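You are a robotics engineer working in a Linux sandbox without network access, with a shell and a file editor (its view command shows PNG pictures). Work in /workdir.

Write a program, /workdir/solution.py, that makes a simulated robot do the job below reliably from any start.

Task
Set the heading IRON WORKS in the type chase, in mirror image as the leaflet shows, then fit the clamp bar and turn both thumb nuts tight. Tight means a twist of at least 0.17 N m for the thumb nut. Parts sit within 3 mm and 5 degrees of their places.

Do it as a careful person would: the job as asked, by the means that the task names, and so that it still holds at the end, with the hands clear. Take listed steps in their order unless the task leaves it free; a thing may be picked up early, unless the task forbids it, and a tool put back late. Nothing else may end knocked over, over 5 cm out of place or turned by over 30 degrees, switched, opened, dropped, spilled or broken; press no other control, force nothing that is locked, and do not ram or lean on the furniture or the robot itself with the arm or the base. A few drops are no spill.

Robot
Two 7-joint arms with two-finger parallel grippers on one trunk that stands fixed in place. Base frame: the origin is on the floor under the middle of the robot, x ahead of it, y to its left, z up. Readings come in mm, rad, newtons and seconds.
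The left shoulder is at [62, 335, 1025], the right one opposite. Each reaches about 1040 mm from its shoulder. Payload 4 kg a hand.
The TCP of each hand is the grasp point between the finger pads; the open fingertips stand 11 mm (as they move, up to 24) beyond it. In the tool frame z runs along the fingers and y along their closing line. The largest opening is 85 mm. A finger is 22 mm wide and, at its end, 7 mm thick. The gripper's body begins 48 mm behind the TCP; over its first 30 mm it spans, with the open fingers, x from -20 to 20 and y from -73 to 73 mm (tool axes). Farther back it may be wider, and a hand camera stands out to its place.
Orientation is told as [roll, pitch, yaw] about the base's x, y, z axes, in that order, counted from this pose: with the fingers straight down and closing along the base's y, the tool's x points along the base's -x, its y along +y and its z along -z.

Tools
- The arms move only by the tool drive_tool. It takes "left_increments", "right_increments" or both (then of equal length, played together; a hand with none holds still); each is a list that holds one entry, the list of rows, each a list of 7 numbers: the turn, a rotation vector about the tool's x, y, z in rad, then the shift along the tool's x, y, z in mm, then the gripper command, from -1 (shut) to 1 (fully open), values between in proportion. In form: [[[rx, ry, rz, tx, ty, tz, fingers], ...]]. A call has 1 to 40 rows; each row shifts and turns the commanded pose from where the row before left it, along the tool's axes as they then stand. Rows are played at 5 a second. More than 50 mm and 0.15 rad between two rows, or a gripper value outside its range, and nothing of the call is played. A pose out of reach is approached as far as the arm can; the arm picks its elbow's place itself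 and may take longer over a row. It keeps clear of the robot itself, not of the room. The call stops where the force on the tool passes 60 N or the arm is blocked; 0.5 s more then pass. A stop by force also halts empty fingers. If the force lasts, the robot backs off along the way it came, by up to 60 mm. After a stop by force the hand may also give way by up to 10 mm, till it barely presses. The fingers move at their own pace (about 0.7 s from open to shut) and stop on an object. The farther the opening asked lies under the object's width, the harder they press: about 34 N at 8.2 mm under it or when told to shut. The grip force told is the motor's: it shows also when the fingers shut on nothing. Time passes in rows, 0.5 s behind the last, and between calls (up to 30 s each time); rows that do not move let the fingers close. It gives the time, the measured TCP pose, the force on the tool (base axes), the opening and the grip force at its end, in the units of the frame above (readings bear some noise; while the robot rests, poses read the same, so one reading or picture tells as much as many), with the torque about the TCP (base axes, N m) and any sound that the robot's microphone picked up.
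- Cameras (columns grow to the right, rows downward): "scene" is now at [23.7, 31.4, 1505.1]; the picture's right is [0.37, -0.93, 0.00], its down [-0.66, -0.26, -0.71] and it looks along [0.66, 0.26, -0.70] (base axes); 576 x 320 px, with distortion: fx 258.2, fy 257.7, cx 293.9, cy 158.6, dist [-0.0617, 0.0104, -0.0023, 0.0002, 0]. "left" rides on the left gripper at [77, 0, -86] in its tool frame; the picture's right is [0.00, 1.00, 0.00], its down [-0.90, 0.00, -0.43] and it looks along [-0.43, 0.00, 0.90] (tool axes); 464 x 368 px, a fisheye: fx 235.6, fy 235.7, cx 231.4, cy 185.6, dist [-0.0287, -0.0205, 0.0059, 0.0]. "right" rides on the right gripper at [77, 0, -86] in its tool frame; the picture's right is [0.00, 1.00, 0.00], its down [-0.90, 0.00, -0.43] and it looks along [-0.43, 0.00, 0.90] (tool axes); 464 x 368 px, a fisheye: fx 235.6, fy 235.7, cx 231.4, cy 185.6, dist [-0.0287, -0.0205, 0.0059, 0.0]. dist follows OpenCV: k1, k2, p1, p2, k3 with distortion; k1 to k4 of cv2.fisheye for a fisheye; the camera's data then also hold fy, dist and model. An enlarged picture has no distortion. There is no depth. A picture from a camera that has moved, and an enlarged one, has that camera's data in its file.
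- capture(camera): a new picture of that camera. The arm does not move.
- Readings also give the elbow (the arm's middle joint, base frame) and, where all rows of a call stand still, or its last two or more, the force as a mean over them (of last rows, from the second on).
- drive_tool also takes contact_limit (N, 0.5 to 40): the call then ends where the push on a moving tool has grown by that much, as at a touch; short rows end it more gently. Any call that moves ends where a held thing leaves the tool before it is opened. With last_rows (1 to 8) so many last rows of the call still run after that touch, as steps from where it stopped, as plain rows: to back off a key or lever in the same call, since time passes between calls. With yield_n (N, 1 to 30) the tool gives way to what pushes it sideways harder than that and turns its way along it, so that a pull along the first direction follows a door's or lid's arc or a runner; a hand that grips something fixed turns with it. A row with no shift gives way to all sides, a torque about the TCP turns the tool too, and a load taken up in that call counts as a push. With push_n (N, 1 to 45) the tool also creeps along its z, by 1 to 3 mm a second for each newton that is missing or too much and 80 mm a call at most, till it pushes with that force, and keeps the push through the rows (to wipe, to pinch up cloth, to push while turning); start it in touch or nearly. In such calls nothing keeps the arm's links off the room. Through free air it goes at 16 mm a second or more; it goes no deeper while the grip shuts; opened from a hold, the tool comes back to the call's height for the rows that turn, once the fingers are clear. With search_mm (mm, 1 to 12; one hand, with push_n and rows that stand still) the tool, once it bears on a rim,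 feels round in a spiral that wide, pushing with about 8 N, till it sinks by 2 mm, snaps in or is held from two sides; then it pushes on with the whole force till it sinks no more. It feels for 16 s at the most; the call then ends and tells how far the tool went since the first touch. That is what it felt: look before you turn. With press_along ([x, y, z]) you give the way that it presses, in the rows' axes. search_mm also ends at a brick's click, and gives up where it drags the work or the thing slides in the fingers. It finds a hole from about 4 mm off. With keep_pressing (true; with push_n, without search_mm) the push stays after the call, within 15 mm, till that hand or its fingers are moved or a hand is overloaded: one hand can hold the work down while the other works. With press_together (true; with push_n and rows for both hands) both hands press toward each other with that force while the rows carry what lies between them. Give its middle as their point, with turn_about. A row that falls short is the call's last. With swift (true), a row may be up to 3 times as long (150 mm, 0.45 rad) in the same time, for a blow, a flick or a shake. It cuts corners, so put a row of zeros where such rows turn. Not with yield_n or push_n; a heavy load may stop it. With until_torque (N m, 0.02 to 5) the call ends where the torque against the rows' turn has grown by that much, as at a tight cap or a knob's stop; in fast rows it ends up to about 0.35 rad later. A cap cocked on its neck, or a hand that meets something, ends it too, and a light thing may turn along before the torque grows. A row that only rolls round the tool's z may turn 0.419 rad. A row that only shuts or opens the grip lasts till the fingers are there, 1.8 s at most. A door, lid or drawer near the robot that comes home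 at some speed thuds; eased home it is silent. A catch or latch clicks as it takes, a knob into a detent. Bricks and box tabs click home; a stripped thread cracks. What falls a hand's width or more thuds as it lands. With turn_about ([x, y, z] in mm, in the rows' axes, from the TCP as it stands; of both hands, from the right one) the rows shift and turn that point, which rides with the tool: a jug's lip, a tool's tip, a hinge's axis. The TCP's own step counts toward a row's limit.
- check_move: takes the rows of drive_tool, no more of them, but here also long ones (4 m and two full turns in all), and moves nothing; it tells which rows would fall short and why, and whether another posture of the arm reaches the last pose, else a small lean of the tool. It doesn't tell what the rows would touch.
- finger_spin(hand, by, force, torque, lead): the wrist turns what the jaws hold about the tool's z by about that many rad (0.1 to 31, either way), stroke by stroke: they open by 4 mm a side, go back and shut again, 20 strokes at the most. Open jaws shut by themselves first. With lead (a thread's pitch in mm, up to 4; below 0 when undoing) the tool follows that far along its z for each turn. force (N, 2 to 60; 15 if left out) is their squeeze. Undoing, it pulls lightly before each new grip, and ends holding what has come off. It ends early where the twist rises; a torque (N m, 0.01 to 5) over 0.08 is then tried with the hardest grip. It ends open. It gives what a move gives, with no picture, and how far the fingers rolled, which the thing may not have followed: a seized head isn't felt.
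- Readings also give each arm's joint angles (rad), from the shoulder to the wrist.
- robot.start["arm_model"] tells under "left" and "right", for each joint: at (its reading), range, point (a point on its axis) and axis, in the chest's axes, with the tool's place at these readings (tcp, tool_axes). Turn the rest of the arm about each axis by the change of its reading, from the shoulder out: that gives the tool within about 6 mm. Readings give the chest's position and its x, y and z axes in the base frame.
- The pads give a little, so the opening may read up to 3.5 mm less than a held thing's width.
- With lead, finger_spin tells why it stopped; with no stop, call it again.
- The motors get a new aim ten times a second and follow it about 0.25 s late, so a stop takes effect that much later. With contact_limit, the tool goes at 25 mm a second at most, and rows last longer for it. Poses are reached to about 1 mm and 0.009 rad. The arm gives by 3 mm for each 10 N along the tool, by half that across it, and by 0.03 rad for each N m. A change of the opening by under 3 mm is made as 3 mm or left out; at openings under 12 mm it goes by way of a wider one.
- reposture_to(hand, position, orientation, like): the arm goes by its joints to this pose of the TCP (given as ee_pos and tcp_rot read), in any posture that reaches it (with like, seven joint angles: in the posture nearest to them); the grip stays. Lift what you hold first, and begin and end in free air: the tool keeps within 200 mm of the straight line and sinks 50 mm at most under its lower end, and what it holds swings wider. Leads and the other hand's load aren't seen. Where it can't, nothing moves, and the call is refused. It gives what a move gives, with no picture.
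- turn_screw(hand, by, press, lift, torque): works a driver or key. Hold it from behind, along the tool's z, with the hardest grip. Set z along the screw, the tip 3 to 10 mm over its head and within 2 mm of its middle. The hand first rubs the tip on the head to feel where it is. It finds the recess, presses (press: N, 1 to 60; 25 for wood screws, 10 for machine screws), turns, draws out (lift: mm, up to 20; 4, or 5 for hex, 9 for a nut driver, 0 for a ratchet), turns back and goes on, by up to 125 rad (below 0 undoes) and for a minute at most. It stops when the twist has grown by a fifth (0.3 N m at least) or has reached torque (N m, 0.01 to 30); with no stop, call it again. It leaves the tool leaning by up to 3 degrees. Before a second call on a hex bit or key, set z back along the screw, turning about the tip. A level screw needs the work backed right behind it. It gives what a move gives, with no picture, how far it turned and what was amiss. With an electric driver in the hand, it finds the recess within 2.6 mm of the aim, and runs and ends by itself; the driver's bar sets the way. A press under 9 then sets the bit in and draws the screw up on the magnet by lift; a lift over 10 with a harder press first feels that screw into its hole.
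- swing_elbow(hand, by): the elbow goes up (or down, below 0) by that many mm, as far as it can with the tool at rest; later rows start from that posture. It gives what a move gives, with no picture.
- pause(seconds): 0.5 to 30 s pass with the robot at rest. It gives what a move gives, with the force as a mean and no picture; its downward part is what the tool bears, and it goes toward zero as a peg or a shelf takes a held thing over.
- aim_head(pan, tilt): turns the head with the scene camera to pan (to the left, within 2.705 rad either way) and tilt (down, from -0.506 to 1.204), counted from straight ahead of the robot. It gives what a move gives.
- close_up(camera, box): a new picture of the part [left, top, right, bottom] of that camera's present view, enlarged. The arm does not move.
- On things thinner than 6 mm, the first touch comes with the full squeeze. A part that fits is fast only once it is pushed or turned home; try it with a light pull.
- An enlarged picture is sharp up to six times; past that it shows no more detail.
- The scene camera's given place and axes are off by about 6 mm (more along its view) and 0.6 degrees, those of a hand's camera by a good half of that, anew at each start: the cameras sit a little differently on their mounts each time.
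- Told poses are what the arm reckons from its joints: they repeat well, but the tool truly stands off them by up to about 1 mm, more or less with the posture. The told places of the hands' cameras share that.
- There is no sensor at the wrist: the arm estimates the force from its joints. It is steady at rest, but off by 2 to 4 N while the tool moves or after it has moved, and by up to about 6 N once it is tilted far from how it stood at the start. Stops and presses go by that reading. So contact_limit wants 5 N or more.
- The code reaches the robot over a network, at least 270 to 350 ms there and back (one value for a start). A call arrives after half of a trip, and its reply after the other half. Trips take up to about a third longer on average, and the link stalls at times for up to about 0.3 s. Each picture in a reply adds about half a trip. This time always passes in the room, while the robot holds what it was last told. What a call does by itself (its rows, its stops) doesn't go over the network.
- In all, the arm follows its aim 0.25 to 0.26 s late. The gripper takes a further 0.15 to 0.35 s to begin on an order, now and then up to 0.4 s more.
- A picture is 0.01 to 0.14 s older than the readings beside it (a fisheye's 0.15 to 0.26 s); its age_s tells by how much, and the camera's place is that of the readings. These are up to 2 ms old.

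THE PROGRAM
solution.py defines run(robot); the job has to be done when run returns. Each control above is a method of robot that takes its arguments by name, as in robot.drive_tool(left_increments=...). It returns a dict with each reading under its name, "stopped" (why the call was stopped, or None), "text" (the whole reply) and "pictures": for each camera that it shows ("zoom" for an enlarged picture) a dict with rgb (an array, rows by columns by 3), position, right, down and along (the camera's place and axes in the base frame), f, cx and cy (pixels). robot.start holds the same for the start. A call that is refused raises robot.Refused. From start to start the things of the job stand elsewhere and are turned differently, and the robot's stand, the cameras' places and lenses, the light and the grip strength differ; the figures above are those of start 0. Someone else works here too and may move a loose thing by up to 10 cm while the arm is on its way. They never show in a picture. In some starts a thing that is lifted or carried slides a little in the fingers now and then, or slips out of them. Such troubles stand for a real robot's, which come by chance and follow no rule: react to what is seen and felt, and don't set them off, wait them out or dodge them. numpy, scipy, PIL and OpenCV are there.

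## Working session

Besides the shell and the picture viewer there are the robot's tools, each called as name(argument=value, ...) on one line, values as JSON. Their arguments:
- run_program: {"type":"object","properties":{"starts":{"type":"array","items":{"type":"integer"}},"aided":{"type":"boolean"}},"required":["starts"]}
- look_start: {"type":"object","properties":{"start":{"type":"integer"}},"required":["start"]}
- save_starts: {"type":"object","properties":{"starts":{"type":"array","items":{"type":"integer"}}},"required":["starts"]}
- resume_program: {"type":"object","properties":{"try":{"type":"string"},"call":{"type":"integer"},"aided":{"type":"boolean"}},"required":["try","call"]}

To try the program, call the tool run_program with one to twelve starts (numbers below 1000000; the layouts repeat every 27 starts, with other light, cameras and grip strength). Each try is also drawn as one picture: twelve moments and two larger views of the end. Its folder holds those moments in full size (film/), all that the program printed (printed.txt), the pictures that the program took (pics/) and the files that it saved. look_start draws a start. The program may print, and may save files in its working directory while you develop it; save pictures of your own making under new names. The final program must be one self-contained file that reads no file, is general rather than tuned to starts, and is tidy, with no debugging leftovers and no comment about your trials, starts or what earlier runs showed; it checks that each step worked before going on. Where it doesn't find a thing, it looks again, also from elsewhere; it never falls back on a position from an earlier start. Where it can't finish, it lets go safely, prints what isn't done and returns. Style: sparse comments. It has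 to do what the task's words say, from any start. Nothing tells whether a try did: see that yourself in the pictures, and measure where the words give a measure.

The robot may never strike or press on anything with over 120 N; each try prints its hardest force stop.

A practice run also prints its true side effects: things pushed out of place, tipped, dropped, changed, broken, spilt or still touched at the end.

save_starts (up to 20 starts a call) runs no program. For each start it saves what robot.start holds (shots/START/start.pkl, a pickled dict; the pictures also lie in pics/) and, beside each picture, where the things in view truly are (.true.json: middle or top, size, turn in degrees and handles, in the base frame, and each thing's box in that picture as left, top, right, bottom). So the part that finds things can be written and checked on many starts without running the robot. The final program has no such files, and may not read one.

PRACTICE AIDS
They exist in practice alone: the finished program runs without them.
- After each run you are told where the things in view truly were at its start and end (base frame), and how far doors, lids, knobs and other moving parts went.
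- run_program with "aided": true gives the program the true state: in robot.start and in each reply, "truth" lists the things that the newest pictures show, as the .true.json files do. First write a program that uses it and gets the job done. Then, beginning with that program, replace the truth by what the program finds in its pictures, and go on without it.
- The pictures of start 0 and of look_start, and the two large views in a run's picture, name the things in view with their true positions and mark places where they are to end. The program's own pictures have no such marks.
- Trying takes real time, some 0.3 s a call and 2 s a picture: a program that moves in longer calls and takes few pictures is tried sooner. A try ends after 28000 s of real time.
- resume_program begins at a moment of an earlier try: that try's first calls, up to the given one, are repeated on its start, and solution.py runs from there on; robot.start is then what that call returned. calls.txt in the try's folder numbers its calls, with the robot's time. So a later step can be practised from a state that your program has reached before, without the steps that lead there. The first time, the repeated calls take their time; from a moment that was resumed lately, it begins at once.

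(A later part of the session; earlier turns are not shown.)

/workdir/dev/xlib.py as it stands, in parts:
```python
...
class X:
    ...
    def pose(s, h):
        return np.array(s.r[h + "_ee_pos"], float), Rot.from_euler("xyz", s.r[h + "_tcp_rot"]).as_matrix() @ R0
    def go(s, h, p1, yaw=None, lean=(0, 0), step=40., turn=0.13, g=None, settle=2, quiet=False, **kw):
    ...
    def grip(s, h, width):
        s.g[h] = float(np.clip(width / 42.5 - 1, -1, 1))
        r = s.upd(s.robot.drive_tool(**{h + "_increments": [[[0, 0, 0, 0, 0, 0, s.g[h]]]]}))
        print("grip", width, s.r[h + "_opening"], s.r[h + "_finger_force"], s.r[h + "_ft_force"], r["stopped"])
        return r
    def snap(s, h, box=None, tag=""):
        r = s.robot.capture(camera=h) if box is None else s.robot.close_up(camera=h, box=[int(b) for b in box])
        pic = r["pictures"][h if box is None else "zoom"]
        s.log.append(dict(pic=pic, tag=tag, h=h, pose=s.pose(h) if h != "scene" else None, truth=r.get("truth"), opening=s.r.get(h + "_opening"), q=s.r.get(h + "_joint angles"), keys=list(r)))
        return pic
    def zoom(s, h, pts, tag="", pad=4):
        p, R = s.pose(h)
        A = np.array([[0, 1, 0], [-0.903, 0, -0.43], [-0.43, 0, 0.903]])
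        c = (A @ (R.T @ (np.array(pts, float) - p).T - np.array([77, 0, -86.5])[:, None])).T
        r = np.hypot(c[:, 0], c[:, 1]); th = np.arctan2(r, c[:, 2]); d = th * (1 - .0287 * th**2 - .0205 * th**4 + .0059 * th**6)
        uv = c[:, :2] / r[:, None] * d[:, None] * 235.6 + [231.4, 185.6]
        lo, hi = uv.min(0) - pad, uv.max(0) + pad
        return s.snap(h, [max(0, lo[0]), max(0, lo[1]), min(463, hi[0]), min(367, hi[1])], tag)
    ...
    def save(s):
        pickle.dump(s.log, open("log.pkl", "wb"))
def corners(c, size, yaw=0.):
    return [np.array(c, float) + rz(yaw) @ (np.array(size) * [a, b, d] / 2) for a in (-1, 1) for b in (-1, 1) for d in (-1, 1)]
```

run_program(starts=[9], aided=true)

```text
start 9: the program ran to its end; ended at 238 s after 133 calls; force stops 0; side effects: none; picture: runs/007_start9/film.png
truly, at the start (base frame, mm): type chase middle [591.0, 225.0, 755.0], turned -96.0 degrees; spacing block middle [530.0, 383.0, 749.0], turned 64.0 degrees; letter i block middle [736.0, 438.0, 752.0], turned -9.0 degrees; letter r block middle [709.0, 304.0, 752.0], turned 174.0 degrees; letter o block middle [723.0, 87.0, 752.0], turned 43.0 degrees; letter n block middle [750.0, 634.0, 752.0], turned 11.0 degrees; spacing block middle [651.0, 421.0, 749.0], turned -62.0 degrees; letter w block middle [810.0, 240.0, 752.0], turned -40.0 degrees; letter o block middle [696.0, 671.0, 752.0], turned -7.0 degrees; letter r block middle [681.0, 505.0, 752.0], turned -109.0 degrees; letter k block middle [745.0, 170.0, 752.0], turned -91.0 degrees; letter s block middle [624.0, 569.0, 752.0], turned -25.0 degrees; clamp bar middle [696.0, -46.0, 745.0], turned -16.0 degrees; thumb nut middle [602.0, -94.0, 746.0], turned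 76.0 degrees; thumb nut middle [551.0, -47.0, 746.0], turned -77.0 degrees; letter e block middle [690.0, 560.0, 752.0], turned -90.0 degrees
truly, at the end (base frame, mm): type chase middle [591.0, 281.0, 755.0], turned -96.0 degrees; spacing block middle [525.0, 384.0, 749.0], turned 74.0 degrees; letter i block middle [736.0, 438.0, 752.0], turned -9.0 degrees; letter r block middle [709.0, 304.0, 752.0], turned 174.0 degrees; letter o block middle [723.0, 87.0, 752.0], turned 43.0 degrees; letter n block middle [750.0, 634.0, 752.0], turned 11.0 degrees; spacing block middle [651.0, 421.0, 749.0], turned -62.0 degrees; letter w block middle [810.0, 240.0, 752.0], turned -40.0 degrees; letter o block middle [696.0, 671.0, 752.0], turned -7.0 degrees; letter r block middle [681.0, 505.0, 752.0], turned -109.0 degrees; letter k block middle [745.0, 170.0, 752.0], turned -91.0 degrees; letter s block middle [624.0, 569.0, 752.0], turned -25.0 degrees; clamp bar middle [696.0, -46.0, 745.0], turned -16.0 degrees; thumb nut middle [602.0, -94.0, 746.0], turned 76.0 degrees; thumb nut middle [551.0, -47.0, 746.0], turned -77.0 degrees; letter e block middle [690.0, 560.0, 752.0], turned -90.0 degrees
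 of its own', 'truth', 'pictures']
go left [589.95 215.05 860.  ] -1.68 err [ 0.15  1.45 -0.6 ] [0.21 1.99 1.52] None F [1.1, -0.1, 1.8] T [0.21, 0.15, 0.17] op 29.9 0.1 q [0.555, 0.784, 0.623, 1.438, -0.485, 1.079, -1.307] t 206.5
go left [589.95 215.05 795.  ] -1.68 err [-0.05  1.45 -0.2 ] [0.21 1.99 1.52] None F [1.0, 0.1, 0.0] T [0.06, 0.11, 0.02] op 29.9 0.0 q [0.545, 0.878, 0.597, 1.492, -0.56, 0.948, -1.25] t 208.2
go left [589.95 215.05 770.  ] -1.68 err [0.25 1.35 3.4 ] [0.21 1.99 1.52] stopped in row 14 (left hand): the force on the tool changed by as much as was asked; the commanded pose now lies on the row's line, as far along as the tool got F [0.9, -0.4, 1.6] T [0.17, 0.13, 0.23] op 29.9 0.0 q [0.534, 0.911, 0.578, 1.503, -0.579, 0.906, -1.237] t 212.0
go left [589.95 215.05 776.4 ] -1.68 err [ 0.25 -0.05 -0.6 ] [0.21 1.99 1.52] None F [0.1, -0.1, 0.3] T [0.02, 0.0, 0.05] op 29.9 0.1 q [0.538, 0.908, 0.579, 1.499, -0.578, 0.911, -1.241] t 213.5
grip 0 13.9 39.6 [-1.2, 0.3, 1.4] None
go left [589.95 230.05 776.4 ] -1.68 err [-0.15 -8.95 -0.7 ] [-11.93   1.29  -5.48] None F [1.2, -11.5, -0.8] T [0.12, -0.08, 0.01] op 13.9 39.8 q [0.515, 0.901, 0.567, 1.511, -0.583, 0.904, -1.211] t 217.6
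go left [589.95 245.05 776.4 ] -1.68 err [-0.35  0.55  0.  ] [-2.77  2.3  -0.49] None F [0.3, -10.5, 0.4] T [-0.07, -0.02, 0.0] op 13.9 39.7 q [0.48, 0.894, 0.571, 1.527, -0.574, 0.894, -1.176] t 220.5
go left [589.95 260.05 776.4 ] -1.68 err [-0.25 -0.55  0.4 ] [0.21 1.99 1.52] None F [1.6, -12.9, 1.7] T [0.2, -0.02, 0.12] op 13.9 40.0 q [0.457, 0.89, 0.571, 1.534, -0.571, 0.89, -1.155] t 222.8
go left [589.95 275.05 776.4 ] -1.68 err [-0.15  0.25  0.5 ] [-4.97  0.52  1.52] None F [-0.7, -10.8, 2.0] T [-0.22, -0.05, -0.01] op 13.9 39.7 q [0.422, 0.885, 0.565, 1.543, -0.572, 0.885, -1.121] t 225.1
go left [589.95 275.05 786.4 ] -1.68 err [-1.05  9.75 -7.8 ] [16.62  5.38 10.57] None F [0.7, 0.8, -19.9] T [0.04, 0.03, 0.03] op 13.9 40.2 q [0.426, 0.885, 0.581, 1.543, -0.557, 0.89, -1.133] t 227.2
[0.9, 0.5, -20.1]
go left [589.95 275.05 776.4 ] -1.68 err [ 0.15 -0.55  1.6 ] [ 2.2   1.78 -0.48] None F [2.1, 0.4, -18.2] T [0.04, 0.29, -0.01] op 13.9 39.8 q [0.429, 0.883, 0.569, 1.541, -0.565, 0.887, -1.131] t 231.2
grip 30 29.9 0.0 [1.1, -0.4, 0.6] None
go left [589.95 275.05 860.  ] -1.68 err [ 0.35 -0.25  9.3 ] [-4.03 -9.63  0.53] None F [0.6, 0.2, 0.0] T [0.02, 0.02, 0.05] op 29.9 0.0 q [0.459, 0.744, 0.628, 1.478, -0.478, 1.063, -1.192] t 235.7
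[0.5, 0.2, 0.1]
```

```bash
cd /workdir; grep -E "^go" runs/007_start9/printed.txt | cut -c1-90,130-240 | head -14; python3 - <<'E'
import pickle,numpy as np
from PIL import Image, ImageDraw
np.set_printoptions(precision=2,suppress=True,linewidth=200)
L=pickle.load(open('runs/007_start9/log.pkl','rb'))
print(L[-1]['keys'])
M=np.array([77,0,-86.5])
for e in L[4:60:4]:
    p=e['pic']; t,R=e['pose']
    print(e['tag'],p['position']-t-R@M, 1000*(R.T@p['right']-[0,1,0]),1000*(R.T@p['along']-[-.43,0,.903]),p['f'])
S=[e for e in L if e['tag'] not in('chase','fing')]
W=Image.new('RGB',(220*9,220*((len(S)+8)//9)))
for i,e in enumerate(S): W.paste(Image.fromarray(e['pic']['rgb']).resize((220,220),Image.LANCZOS),((i%9)*220,(i//9)*220))
W.save('v.png')
E
```

```text
go right [ 400. -400. 1060.] 0.5 err [-0.9 -0.1 -0.5] [ 0.95 -1.76 -6.  ] None F [-1.2, -0 0.0 q [-1.211, 0.677, -1.761, 1.688, 0.665, 1.597, 3.054] t 4.8
go left [623.47 207.26 868.5 ] -0.5 err [ 0.33 -0.06 -0.1 ] [-0.8   2.71  2.  ] None F [-0 85.3 0.1 q [0.463, 0.819, 0.492, 1.272, -0.389, 1.147, -2.587] t 8.3
go left [623.47 207.26 868.5 ] -0.5 err [0.23 0.24 0.  ] [-0.8   2.71  2.  ] None F [-0.2,.3 0.1 q [0.463, 0.819, 0.494, 1.274, -0.391, 1.145, -2.587] t 22.3
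go left [597.16 209.16 838.5 ] -1.2 err [ 0.24 -0.06 -0.2 ] [1.14 2.59 1.  ] None F [0.6,  0.1 q [0.396, 0.78, 0.314, 1.415, -0.264, 0.988, -1.963] t 26.6
go left [572.57 171.06 868.5 ] -1.9 err [0.13 0.44 0.2 ] [-0.65 -1.89  1.  ] None F [-0.4,.3 0.0 q [0.384, 0.698, 0.147, 1.443, -0.112, 1.005, -1.452] t 31.0
go left [576.43 216.24 838.5 ] -2.6 err [0.07 0.26 0.4 ] [1.71 1.03 4.  ] None F [-0.3, 1. 0.1 q [0.183, 0.728, -0.054, 1.496, 0.049, 0.92, -0.799] t 35.4
go left [554.46 230.84 868.5 ] -3.3 err [-0.36  0.36 -0.1 ] [ 3.95 -0.63  0.81] None F [-0 85.3 0.2 q [0.047, 0.654, -0.244, 1.557, 0.185, 0.953, -0.192] t 39.6
go left [579.89 237.87 838.5 ] -4.0 err [-0.79  0.13 -0.1 ] [-1.51 -1.31  4.81] None F [0.5.3 0.1 q [-0.063, 0.768, -0.407, 1.496, 0.342, 0.948, 0.412] t 43.9
go left [590.29 282.   868.5 ] -4.7 err [-0.09  0.2   0.3 ] [-5.04  2.93  3.81] None F [0.5.3 0.0 q [-0.258, 0.787, -0.623, 1.435, 0.482, 1.077, 1.1] t 48.3
go left [601.79 238.14 838.5 ] -5.4 err [-0.19 -0.04  0.  ] [-1.55  1.27  3.81] None F [0.5.3 0.0 q [-0.222, 0.904, -0.749, 1.396, 0.644, 1.094, 1.621] t 52.5
go left [603.61 360.41 822.5 ] -0.3 err [-1.31 -0.61  0.4 ] [-1.91  0.58  5.79] None F [2..3 0.0 q [0.25, 0.822, 0.548, 1.468, -0.478, 0.986, -2.428] t 64.5
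go left [546.25 378.01 822.5 ] -0.3 err [-1.35 -0.61  0.1 ] [-1.91  0.58  5.79] None F [0.5.3 0.0 q [0.246, 0.724, 0.553, 1.688, -0.475, 0.869, -2.342] t 66.9
go left [517.49 371.49 822.5 ] -2.4 err [-0.49 -0.29  0.4 ] [ 2.83 -0.11  4.8 ] None F [1.5.3 0.0 q [-0.103, 0.63, -0.019, 1.775, 0.019, 0.737, -0.674] t 72.1
go left [827.67 420.99 843.31] -0.25 err [-1.07  1.21  0.19] [-3.04  2.52  0.73] None F [085.3 0.1 q [-0.024, 1.21, 0.489, 0.482, -0.489, 1.285, -2.644] t 77.8
['stopped', 'text', '5.68 times; it has an f, cx and cy of its own', 'truth', 'pictures']
fing [-0.49  0.45 -0.25] [ 1.92  0.05 -0.2 ] [-1.81  1.01 -0.96] 458.9
chase [-0.75  0.26  0.05] [ 1.65 -0.08 -1.  ] [-2.02  1.6  -1.06] 257.8
chase [-0.76  0.35 -0.2 ] [ 0.48  0.03 -0.7 ] [-0.54  0.82 -0.4 ] 460.2
chase [-1.11  0.59  0.1 ] [ 2.68 -0.03 -0.5 ] [0.77 1.64 0.3 ] 550.9
chase [-0.6   1.1   0.05] [ 1.61  0.01 -0.3 ] [0.88 0.98 0.24] 241.9
chase [-0.8   0.95 -0.28] [1.5  0.06 1.61] [-0.5  -0.91 -0.34] 723.2
chase [-0.47  0.75 -0.05] [ 1.82 -0.04  1.4 ] [-0.85 -0.46 -0.56] 346.1
letter i block [-0.59  0.74 -0.37] [1.19 0.03 0.34] [-1.2   0.28 -0.73] 1253.7
letter r block [-0.73  0.69  0.  ] [ 1.09  0.07 -0.2 ] [-1.13  0.67 -0.8 ] 1565.9
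letter o block [-0.56  0.44  0.  ] [ 1.39  0.03 -1.3 ] [-0.3   1.79 -0.3 ] 1417.1
letter w block [-0.25  0.67  0.16] [ 0.    0.01 -0.5 ] [-1.09  0.5  -0.7 ] 949.1
letter k block [-0.17  0.78 -0.12] [-0.4   0.08  0.78] [-0.97 -0.93 -0.54] 1375.8
letter s block [-0.95  0.54 -0.03] [ 2.28  0.01 -1.59] [-0.57  2.49 -0.39] 1575.1
thumb nut [-0.87  0.14  0.72] [ 0.39  0.01 -0.73] [-2.09  0.86 -1.19] 945.8
```

View /workdir/v.png

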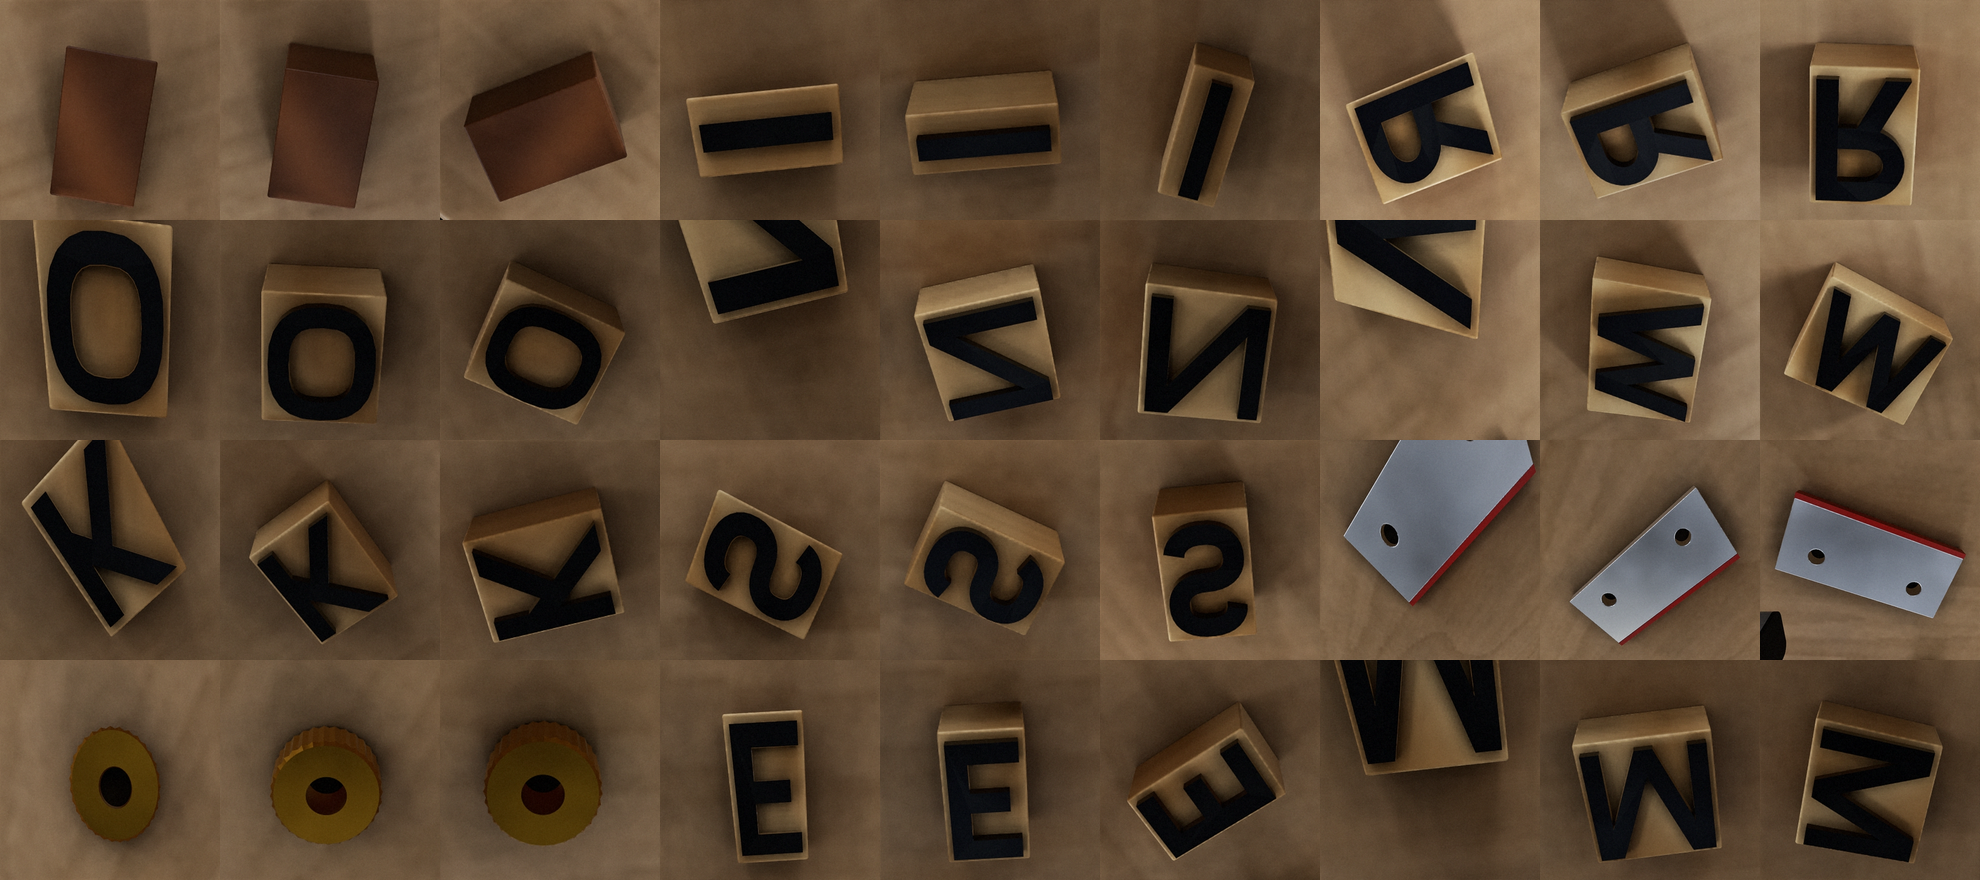

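```bash
cd /workdir; cat > dev/meas.py <<'E'
import numpy as np, cv2, pickle
from scipy.spatial.transform import Rotation as Rot
np.set_printoptions(precision=2,suppress=True,linewidth=200)
def rz(a): return Rot.from_rotvec([0,0,a]).as_matrix()
def axes(p): return np.stack([p['right'],p['down'],p['along']],1)
def proj(p,d,X,e=np.zeros(6)):
    A=axes(p); C=p['position']+A@d[3:]+e[3:]; A=Rot.from_rotvec(e[:3]/1000).as_matrix()@A@Rot.from_rotvec(d[:3]/1000).as_matrix()
    c=(X-C)@A
    return c[:,:2]/c[:,2:]*p['f']+[p['cx'],p['cy']],C
def hidden(P,C,boxes,eps=0.3):
    out=np.zeros(len(P),bool); D=C-P
    for lo,hi in boxes:
        with np.errstate(all='ignore'):
            a=(np.array(lo)+eps-P)/D; b=(np.array(hi)-eps-P)/D
        t0=np.minimum(a,b).max(1); t1=np.maximum(a,b).min(1)
        out|=(t0<t1)&(t1>0.01)&(t0<1)
    return out
def search(img,uv,n,r,tang=3):
    s=np.arange(-r-2,r+2.1,0.5); t=np.stack([-n[:,1],n[:,0]],1); prof=0
    for k in np.linspace(-tang,tang,5):
        q=(uv[:,None]+s[None,:,None]*n[:,None]+k*t[:,None]).astype(np.float32)
        prof=prof+cv2.remap(img,q[...,0],q[...,1],cv2.INTER_LINEAR,borderMode=cv2.BORDER_REPLICATE)/5
    g=np.linalg.norm(prof[:,2:]-prof[:,:-2],axis=2); s=s[1:-1]
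    pk=(g[:,1:-1]>g[:,:-2])&(g[:,1:-1]>=g[:,2:])
    sc=g[:,1:-1]*pk*np.exp(-0.5*(s[1:-1]/r*1.5)**2); i=sc.argmax(1)+1; k=np.arange(len(i))
    a,b,c=g[k,i-1],g[k,i],g[k,i+1]
    return s[i]+0.5*0.5*(a-c)/np.minimum(a-2*b+c,-1e-6), b*pk.any(1)
def prep(p): return cv2.GaussianBlur(p['rgb'].astype(np.float32),(0,0),0.7)
E
cat > dev/fitchase.py <<'E'
import sys; sys.path.insert(0,'dev')
from meas import *
L=pickle.load(open('runs/007_start9/log.pkl','rb'))
V=[e for e in L if e['tag']=='chase' and e['pic']['f']>300]
G0=dict(base=8,top=18,mid=7,out=38,ch=1.5,rend=-40,wall=90,sx=-74,sy=30,stop=30,sr=3,L=100,Wd=55)
def model(g):
    E=[];X,Y,Z=np.eye(3); b,t,c=g['base'],g['top'],g['ch']; l,w=g['L'],g['Wd']
    def e(A,B,n1,n2,n,concave=False):
        A,B=np.array(A,float),np.array(B,float)
        for s in (np.arange(n)+.5)/n: E.append([*(A+s*(B-A)),*((B-A)/np.linalg.norm(B-A)),*n1,*n2,concave])
    for s in (1,-1):
        e([-l,s*w,0],[l,s*w,0],s*Y,s*Y,60,1); e([-l,s*w,b],[g['rend'],s*w,b],s*Y,Z,20); e([g['rend'],s*w,t],[88,s*w,t],s*Y,Z,40)
        for y,o in ((g['mid'],1),(g['out'],-1)):
            n=s*o*Y
            e([g['rend'],s*(y-o*c),t],[88,s*(y-o*c),t],Z,(Z+n)/1.414,30)
            e([g['rend'],s*y,t-c],[88,s*y,t-c],n,(Z+n)/1.414,30)
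            e([g['rend'],s*y,b],[88,s*y,b],n,Z,30,1)
        e([g['rend'],s*41,t],[g['rend'],s*54,t],-X,Z,8); e([g['rend'],s*40,b],[g['rend'],s*54,b],-X,Z,8,1)
        e([g['wall'],s*9,t-c],[g['wall'],s*36,t-c],-X,(Z-X)/1.414,12); e([g['wall'],s*9,b],[g['wall'],s*36,b],-X,Z,12,1)
        for a in np.arange(0,6.28,0.4):
            n=np.array([np.cos(a),np.sin(a),0]); E.append([*(np.array([g['sx'],s*g['sy'],g['stop']])+g['sr']*n),-n[1],n[0],0,*Z,*Z,0])
    e([g['rend'],-5,t],[g['rend'],5,t],-X,Z,6); e([g['rend'],-6,b],[g['rend'],6,b],-X,Z,6,1)
    e([g['wall']+c,-w,t],[g['wall']+c,w,t],Z,Z,30)
    e([-l,-w,0],[-l,w,0],-X,-X,40,1); e([-l,-w,b],[-l,w,b],-X,Z,40); e([l,-w,0],[l,w,0],X,X,40,1); e([l,-w,t],[l,w,t],X,Z,40)
    return np.array(E,float)
boxes=[([-100,-55,0],[100,55,8]),([-40,-7,0],[100,7,16.5]),([-40,38,0],[100,55,16.5]),([-40,-55,0],[100,-38,16.5]),([90,-55,0],[100,55,16.5]),([-79,25,0],[-69,35,29]),([-79,-35,0],[-69,-25,29])]
keys=list(G0)
x=np.r_[591,225,740,np.radians(-96)*100,np.zeros(6),[G0[k] for k in keys],np.zeros(6*len(V))]
ng=10+len(keys)
x0=x.copy(); sig=np.r_[10,10,10,10,[10]*3,[5]*3,[5]*len(keys),([.3]*3+[.1]*3)*len(V)]
def pts(x,E,i):
    R=rz(x[3]/100); P=E[:,:3]@R.T+x[:3]
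    return proj(V[i]['pic'],x[4:10],P,x[ng+6*i:ng+6*i+6]),P,R
imgs=[prep(v['pic']) for v in V]
for it,rr in enumerate((5,4,3,2,2,1.5,1,1,.7,.7,.6,.6)):
    Es=[model(dict(zip(keys,x[10:ng]+0.01*np.eye(len(keys)+1)[k,:-1]))) for k in range(len(keys)+1)]; E=Es[-1]
    H=np.diag(1/sig**2); gv=(x0-x)/sig**2; st=[]; vis=[]
    for i,v in enumerate(V):
        (uv,C),P,R=pts(x,E,i); Co=R.T@(C-x[:3]); D=Co-E[:,:3]; dist=np.linalg.norm(D,axis=1); D/=dist[:,None]
        f1=(D*E[:,6:9]).sum(1); f2=(D*E[:,9:12]).sum(1)
        ok=np.where(E[:,12]>0,np.minimum(f1,f2)>0.15,np.maximum(f1,f2)>0.1)&~hidden(E[:,:3],Co,boxes)&(uv>5).all(1)&(uv<458).all(1)
        E2=E.copy();E2[:,:3]+=.1*E[:,3:6]; t=pts(x,E2,i)[0][0]-uv; t/=np.linalg.norm(t,axis=1)[:,None]; n=np.stack([t[:,1],-t[:,0]],1)
        sc=v['pic']['f']/np.median(dist)
        d,g=search(imgs[i],uv,n,max(rr*sc,1.5)); ok&=g>(6 if it<4 else 2.5)
        w=ok*np.minimum(g/10,1)/(1+(d/(rr*sc*.4))**2)**2
        J=np.zeros((len(E),len(x)))
        for k in list(range(ng))+list(range(ng+6*i,ng+6*i+6)):
            y=x.copy(); y[k]+=.01
            J[:,k]=((pts(y,Es[k-10] if 10<=k<ng else E,i)[0][0]-uv)*n).sum(1)/.01
        if it<4: J[:,10:ng]=0
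        H+=J.T@(J*w[:,None]); gv+=J.T@(w*d); st.append(np.median(abs(d[ok]))/sc)
        if it==11:
            im=cv2.resize(np.clip(v['pic']['rgb']*1.5,0,255).astype(np.uint8),None,fx=2,fy=2)
            for a,b,c in zip(uv[ok],d[ok],w[ok]): cv2.circle(im,tuple(int(q) for q in (a+.5)*2),1,(0,255,0) if abs(b)<.25*sc else (255,0,0),-1)
            vis.append(im)
    x+=np.linalg.solve(H,gv); print(it,x[:10],np.mean(st))
print(dict(zip(keys,x[10:ng].round(2).tolist()))); print(x[ng:].reshape(-1,6))
cv2.imwrite('v.png',np.hstack([vis[2],vis[3]])[...,::-1])
E
python3 dev/fitchase.py
```

```text
0 [ 590.66  225.29  743.64 -167.67    0.63   -4.3    -2.3     1.66    0.31   -2.47] 2.622381502060509
1 [ 590.58  225.62  744.58 -167.27   -0.14   -1.23   -4.69    1.48   -0.2    -2.8 ] 1.499533073916376
2 [ 590.55  225.78  744.22 -167.05   -1.61   -0.29   -5.76    1.52   -1.08   -2.14] 0.9985276526082152
3 [ 590.52  225.84  744.57 -167.22   -3.15   -1.84   -4.15    1.85   -1.51   -2.2 ] 0.6142497848213605
4 [ 590.51  225.76  741.62 -167.29   -6.82   -1.95   -2.83    1.91   -3.6     0.31] 0.537779081418404
5 [ 590.49  225.74  739.99 -167.28   -6.29   -1.58   -2.68    1.9    -4.39    2.13] 0.27383204892418656
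6 [ 590.47  225.67  741.76 -167.32   -5.48   -1.15   -2.03    1.82   -3.56    0.87] 0.15028133717486578
7 [ 590.46  225.61  741.82 -167.36   -3.87   -0.7    -1.32    1.73   -3.31    0.96] 0.10941675613045355
8 [ 590.46  225.59  741.44 -167.36   -2.94   -0.24   -1.12    1.65   -3.34    1.44] 0.075946451408171
9 [ 590.46  225.56  741.4  -167.44   -2.29   -0.23   -0.32    1.63   -3.27    1.59] 0.06907369086525007
10 [ 590.46  225.52  741.26 -167.5    -1.93   -0.36    0.29    1.64   -3.31    1.76] 0.061390414951119535
11 [ 590.46  225.46  741.14 -167.48   -1.56   -0.11    0.16    1.61   -3.33    1.82] 0.0560553368474487
{'base': 8.3, 'top': 19.51, 'mid': 7.13, 'out': 37.78, 'ch': 1.53, 'rend': -40.33, 'wall': 86.84, 'sx': -73.79, 'sy': 29.9, 'stop': 28.48, 'sr': 3.29, 'L': 99.56, 'Wd': 54.89}
[[-0.01  0.04 -0.03 -0.02 -0.01 -0.01]
 [ 0.13  0.04 -0.01  0.    0.04 -0.08]
 [ 0.01  0.01 -0.02 -0.01  0.01 -0.02]
 [-0.5   0.25 -0.15 -0.13 -0.26  0.04]
 [ 0.14 -0.09  0.02  0.04  0.06  0.02]
 [ 0.21  0.06  0.02 -0.04  0.1   0.03]
 [-0.6   0.17 -0.02 -0.11 -0.31 -0.03]
 [-0.06 -0.2   0.06  0.12 -0.04 -0.02]
 [ 0.04 -0.21  0.08  0.12  0.   -0.05]
 [ 0.01 -0.04 -0.    0.03  0.01  0.  ]
 [ 0.06 -0.07 -0.01  0.04  0.03  0.03]
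 [ 0.28 -0.06 -0.07  0.04  0.14 -0.02]
 [ 0.02 -0.16  0.01  0.12 -0.03  0.02]
 [ 0.17 -0.09 -0.05  0.07  0.11 -0.01]
 [-0.1   0.07  0.06 -0.02 -0.04  0.04]
 [-0.2   0.09 -0.02 -0.05 -0.13  0.05]
 [-0.05  0.14 -0.01 -0.07 -0.02  0.05]
 [ 0.2   0.15  0.02 -0.09  0.09  0.  ]
 [ 0.39  0.09  0.12 -0.05  0.25 -0.04]]
```

View /workdir/v.png

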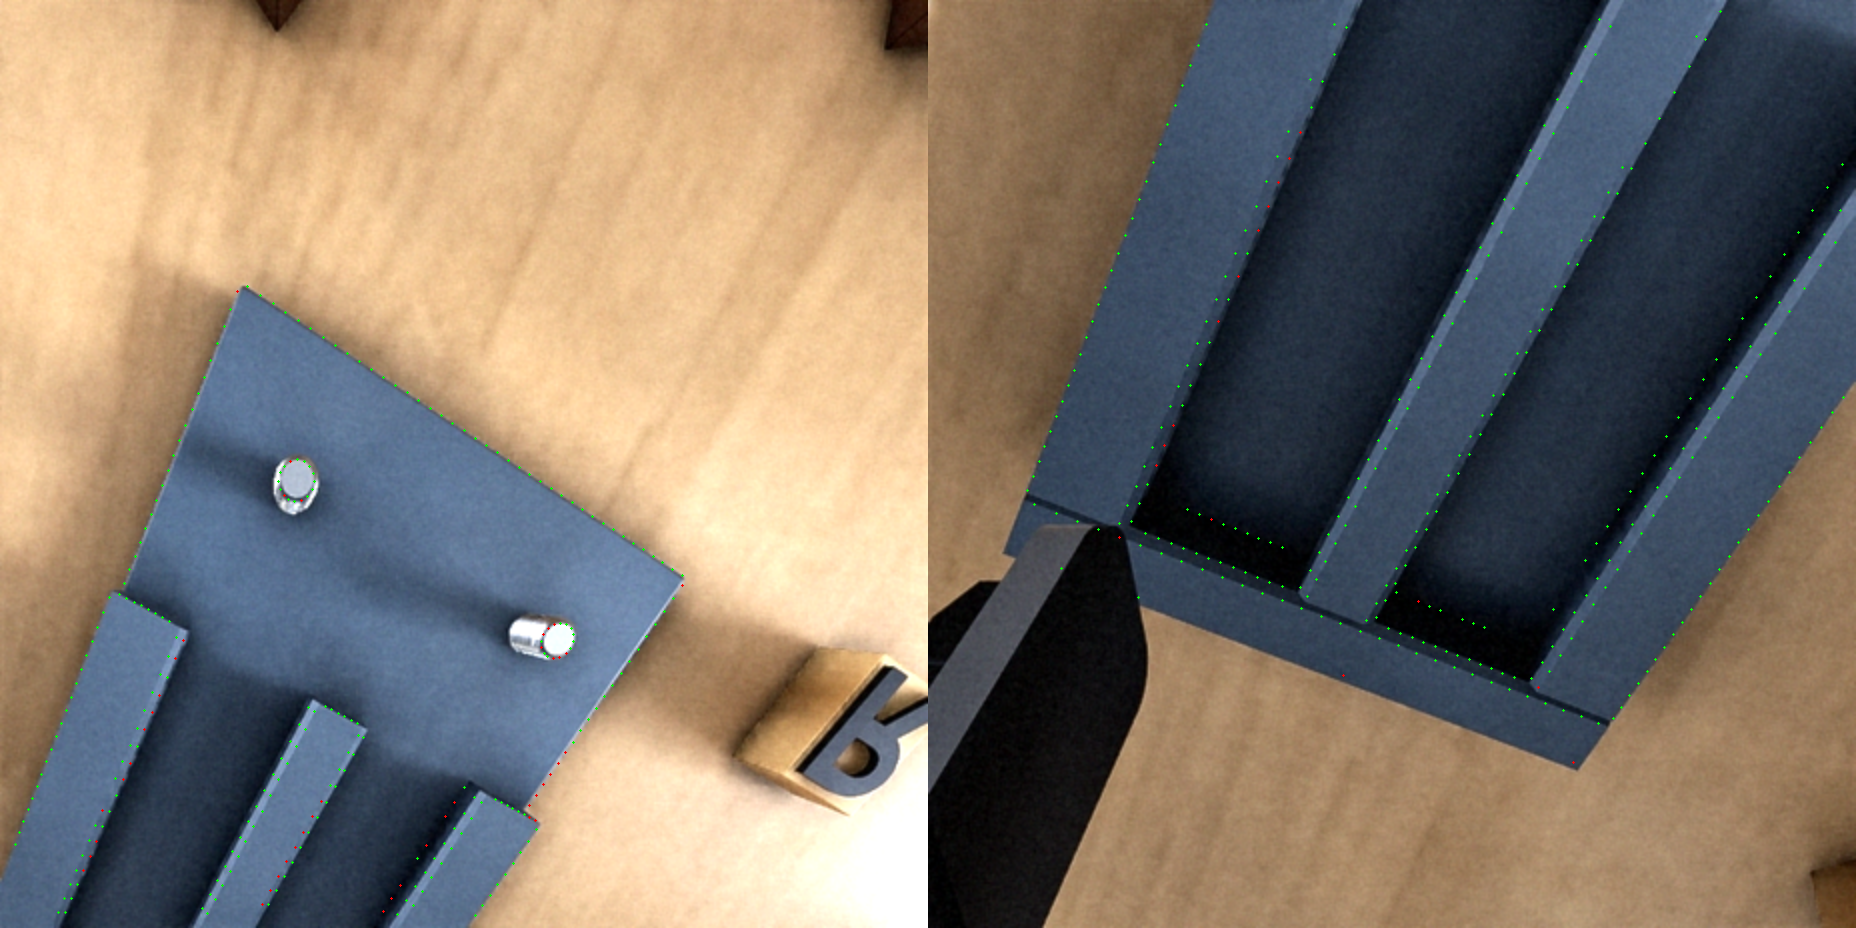

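```bash
cd /workdir; sed -i 's/^G0=.*/G0=dict(base=8,top=20,mid=7,out=38,ch=1.5,rend=-40,wall=88,sx=-74,sy=30,stop=30,sr=3,L=100,Wd=55,L2=100)/; s/e(\[l,-w,0\],\[l,w,0\],X,X,40,1); e(\[l,-w,t\],\[l,w,t\],X,Z,40)/l=g["L2"]; e([l,-w,0],[l,w,0],X,X,40,1); e([l,-w,t],[l,w,t],X,Z,40)/; s/(5,4,3,2,2,1.5,1,1,.7,.7,.6,.6)/(3,3,2,2,2,2,2,2,1.5,1.5,1,1,1,1,1,1,.7,.7,.7,.7,.7,.7,.6,.6)/; s/it==11/it==23/; s/np.radians(-96)\*100,np.zeros(6)/np.radians(-96)*100,[0,0,0,1.6,-3.3,1.8]/; s/\[.3\]\*3+\[.1\]\*3/[.5]*3+[.2]*3/' dev/fitchase.py; python3 dev/fitchase.py | tail -26
```

```text
18 [ 590.47  225.43  739.8  -167.32   -0.97    1.03   -1.11    1.48   -3.64    2.42] 0.03826191761572829
19 [ 590.47  225.43  739.8  -167.32   -0.96    1.02   -1.11    1.48   -3.63    2.41] 0.03819267804327152
20 [ 590.47  225.43  739.8  -167.32   -0.96    1.02   -1.11    1.48   -3.63    2.41] 0.03792779895250061
21 [ 590.47  225.43  739.8  -167.32   -0.96    1.03   -1.11    1.48   -3.63    2.42] 0.038028975507318645
22 [ 590.47  225.43  739.83 -167.32   -0.93    1.04   -1.13    1.48   -3.61    2.39] 0.0393761571764779
23 [ 590.47  225.43  739.84 -167.32   -0.92    1.03   -1.13    1.48   -3.6     2.38] 0.03902107799463906
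{'base': 8.78, 'top': 20.11, 'mid': 7.14, 'out': 37.78, 'ch': 1.54, 'rend': -40.35, 'wall': 87.95, 'sx': -73.83, 'sy': 29.91, 'stop': 29.07, 'sr': 3.3, 'L': 99.66, 'Wd': 54.91, 'L2': 99.77}
[[-0.11 -0.06 -0.08  0.07 -0.08 -0.05]
 [ 0.01 -0.03  0.02  0.1  -0.01 -0.1 ]
 [-0.1   0.01 -0.07  0.   -0.06 -0.08]
 [ 0.2   0.11 -0.04 -0.06  0.06 -0.19]
 [-0.02 -0.04  0.    0.03 -0.04  0.04]
 [ 0.07  0.06 -0.01 -0.07 -0.    0.01]
 [ 0.22  0.06 -0.06 -0.09  0.11 -0.26]
 [-0.07 -0.09  0.11  0.07 -0.07  0.02]
 [-0.01 -0.06  0.05  0.06 -0.   -0.03]
 [-0.04  0.08  0.01 -0.04 -0.01  0.09]
 [ 0.1   0.03 -0.03 -0.03  0.04  0.08]
 [ 0.09  0.08 -0.08 -0.04  0.08  0.02]
 [ 0.19 -0.08  0.12  0.13  0.    0.08]
 [ 0.04 -0.04 -0.01  0.06  0.04  0.04]
 [-0.11  0.06  0.07 -0.03 -0.07  0.16]
 [-0.    0.07 -0.   -0.05 -0.11  0.13]
 [-0.11  0.13 -0.04 -0.09 -0.09  0.06]
 [ 0.24  0.03 -0.02 -0.01  0.13 -0.02]
 [ 0.1  -0.01  0.08 -0.01  0.09 -0.  ]]
```

```bash
cd /workdir; cat > dev/m2.py <<'E'
import sys; sys.path.insert(0,'dev')
from meas import *
L=pickle.load(open('runs/007_start9/log.pkl','rb'))
d=np.array([-0.92,1.03,-1.13,1.48,-3.6,2.38])
A=np.array([[0,1,0],[-0.9028,0,-0.43],[-0.43,0,0.9028]]).T
out=[]
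for e in [e for e in L if e['tag']=='fing'][::2]:
    p=dict(e['pic']); p.update(position=np.array([77,0,-86.5]),right=A[:,0],down=A[:,1],along=A[:,2]); o=e['opening']/2
    zt={85:11,40:22.5,0:24.3}[round(e['opening']/5)*5]
    im=cv2.resize((255*(p['rgb']/255)**.6).astype(np.uint8),None,fx=4,fy=4,interpolation=cv2.INTER_CUBIC)
    for s in (1,-1):
        for y in (0,1,7.5):
            for x in (11,-11):
                for z in (zt,zt-37.5):
                    uv=proj(p,d,np.array([[x,s*(o+y),z]]))[0][0]; cv2.circle(im,tuple(int(q) for q in (uv+.5)*4),2,(0,255,0),-1)
    out.append(im[350:1300])
    print(e['opening'])
cv2.imwrite('v.png',np.hstack([out[0][:,1300:],out[1][:,900:1500],out[2][:,600:1300]])[...,::-1])
# rectified letters
tiles=[]
for name in ['letter %s block'%c for c in 'ironwksem']:
    for e in [e for e in L if e['tag']==name][1:2]:
        t=e['thing']; u,v=np.meshgrid((np.arange(440)-219.5)/10,(219.5-np.arange(360)-40)/10)
        P=np.stack([u,v,0*u],-1).reshape(-1,3)@rz(np.radians(t['yaw'])).T+[t['centre'][0],t['centre'][1],762.9]
        uv=proj(e['pic'],d,P)[0].reshape(360,440,2).astype(np.float32)
        tiles.append((255*(cv2.remap(e['pic']['rgb'],uv[...,0],uv[...,1],cv2.INTER_CUBIC)/255)**.55).astype(np.uint8))
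cv2.imwrite('v2.png',np.vstack([np.hstack(tiles[i:i+3]) for i in (0,3,6)])[...,::-1])
E
python3 dev/m2.py
```

```text
85.3
40.3
0.0
```

View /workdir/v.png

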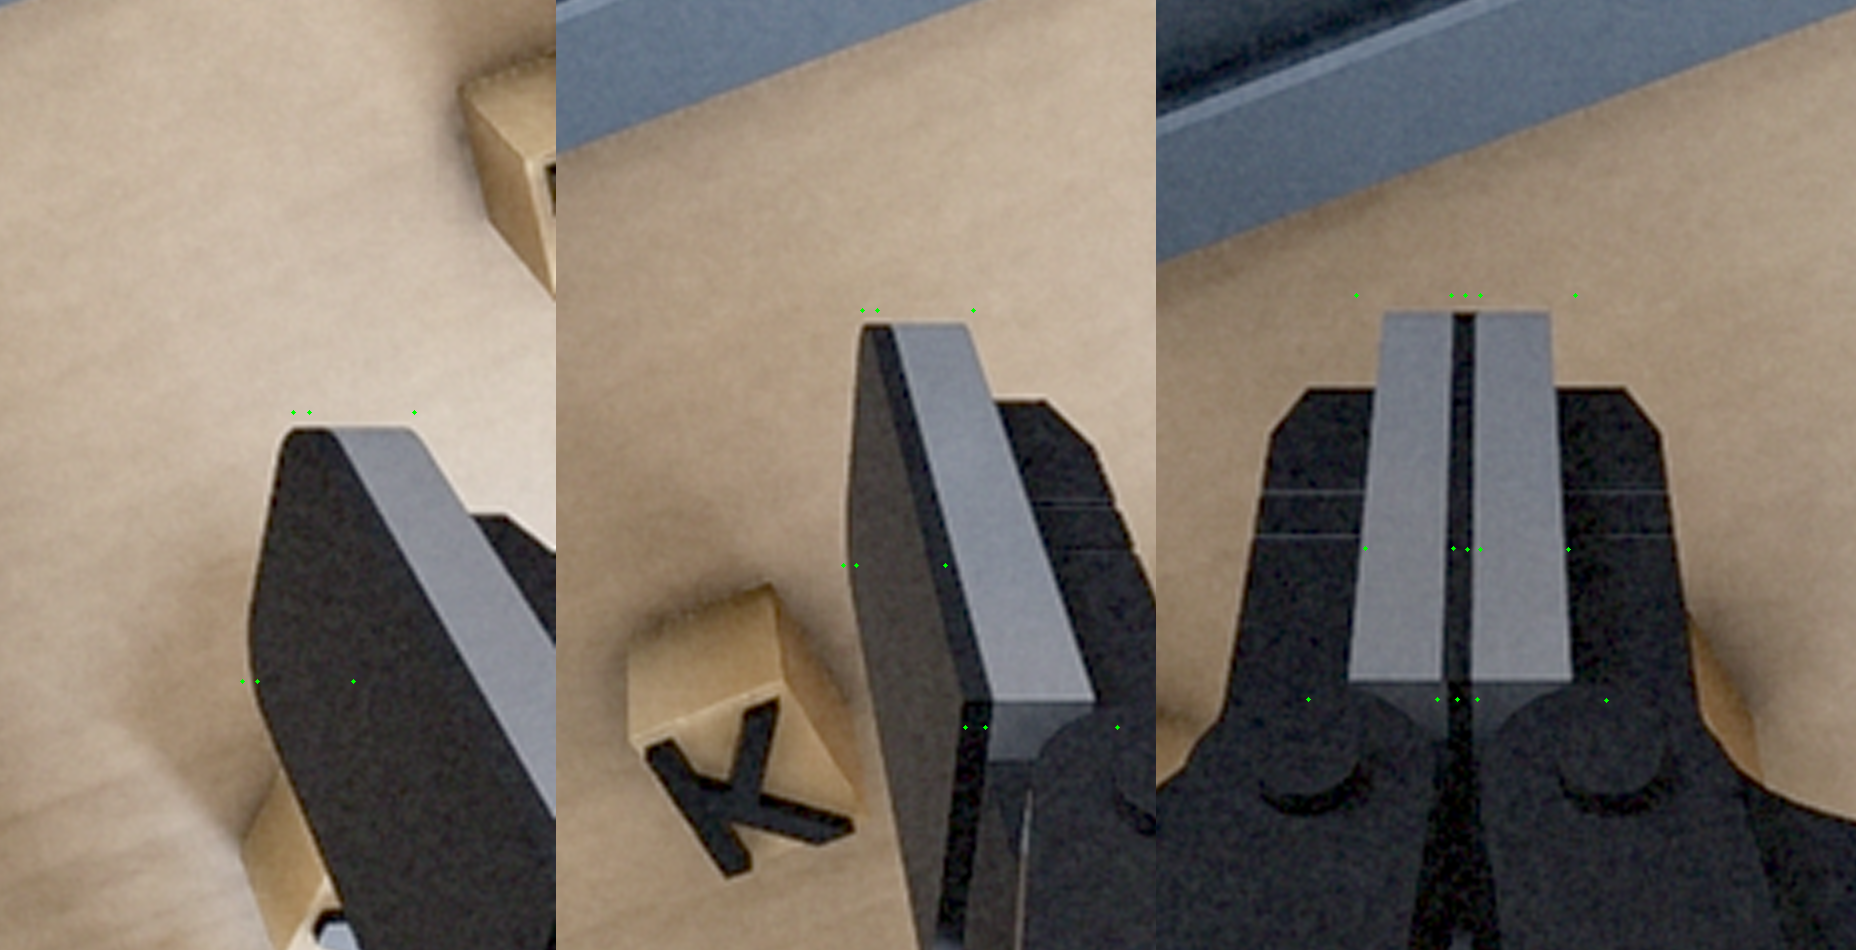

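View /workdir/v2.png

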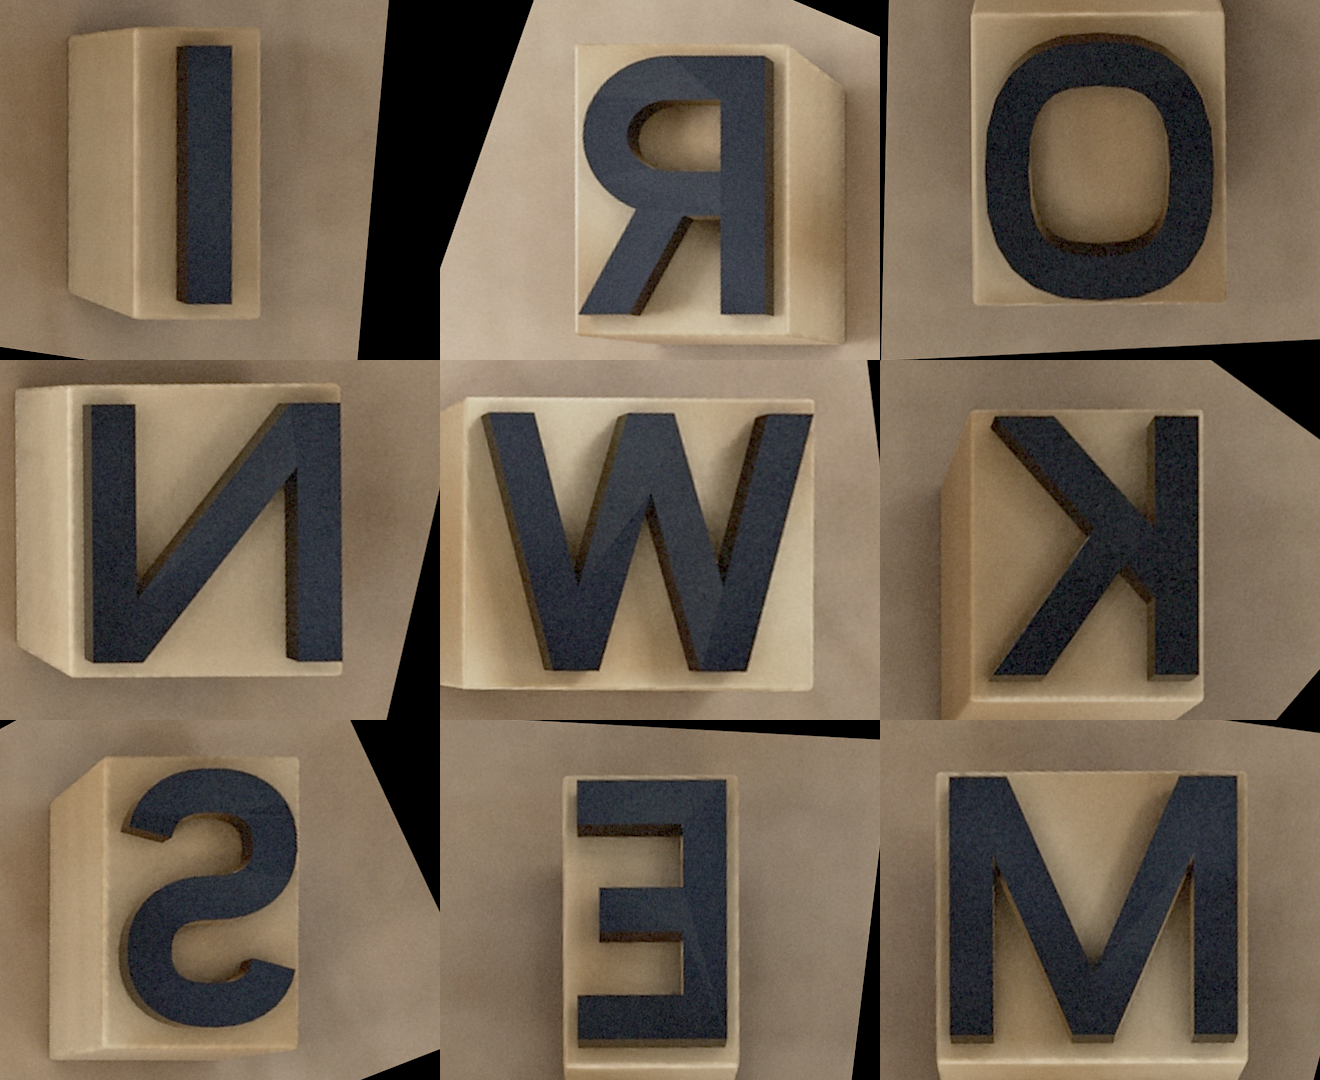

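```bash
cd /workdir; cat dev/xlib.py > solution.py; cat >> solution.py <<'E'

def run(robot):
    x = X(robot)
    x.go("left", [500, 200, 930], -np.pi / 2)
    x.go("right", [500, -120, 980], -1.0)
    x.go("right", [500, -120, 980], -1.5 * np.pi)
    x.go("right", [500, -20, 930], -1.5 * np.pi, (1.126, 0))
    for g in (85, 45, 30, 0):
        x.grip("left", g)
        x.snap("right", tag="side"); x.zoom("right", corners([500, 200, 940], [110, 10, 90]), "sidez")
        x.log[-1]["left"] = x.pose("left"); x.log[-1]["lop"] = x.r["left_opening"]
    x.go("left", [500, 200, 930], -np.pi)
    x.grip("left", 30)
    x.snap("right", tag="side"); x.zoom("right", corners([520, 200, 1000], [200, 10, 200]), "sidez")
    x.log[-1]["left"] = x.pose("left"); x.log[-1]["lop"] = x.r["left_opening"]
    x.go("right", [500, -120, 980], -1.5 * np.pi)
    x.go("right", [350, -500, 1060], -np.pi)
    x.go("left", [600, 250, 950], -np.pi / 2, g=1)
    for y in (700, 450, 200, -50):
        x.go("left", [620, y, 950], np.arctan2(y - 335, 560) - 0.6)
        x.snap("left", tag="obs")
    x.go("left", [400, 600, 1050], -0.5)
    robot.aim_head(pan=0.25, tilt=0.7)
    x.snap("scene", tag="scene"); x.snap("scene", [180, 60, 420, 220], tag="scene")
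    x.save()
E
```

```text
(no output)
```

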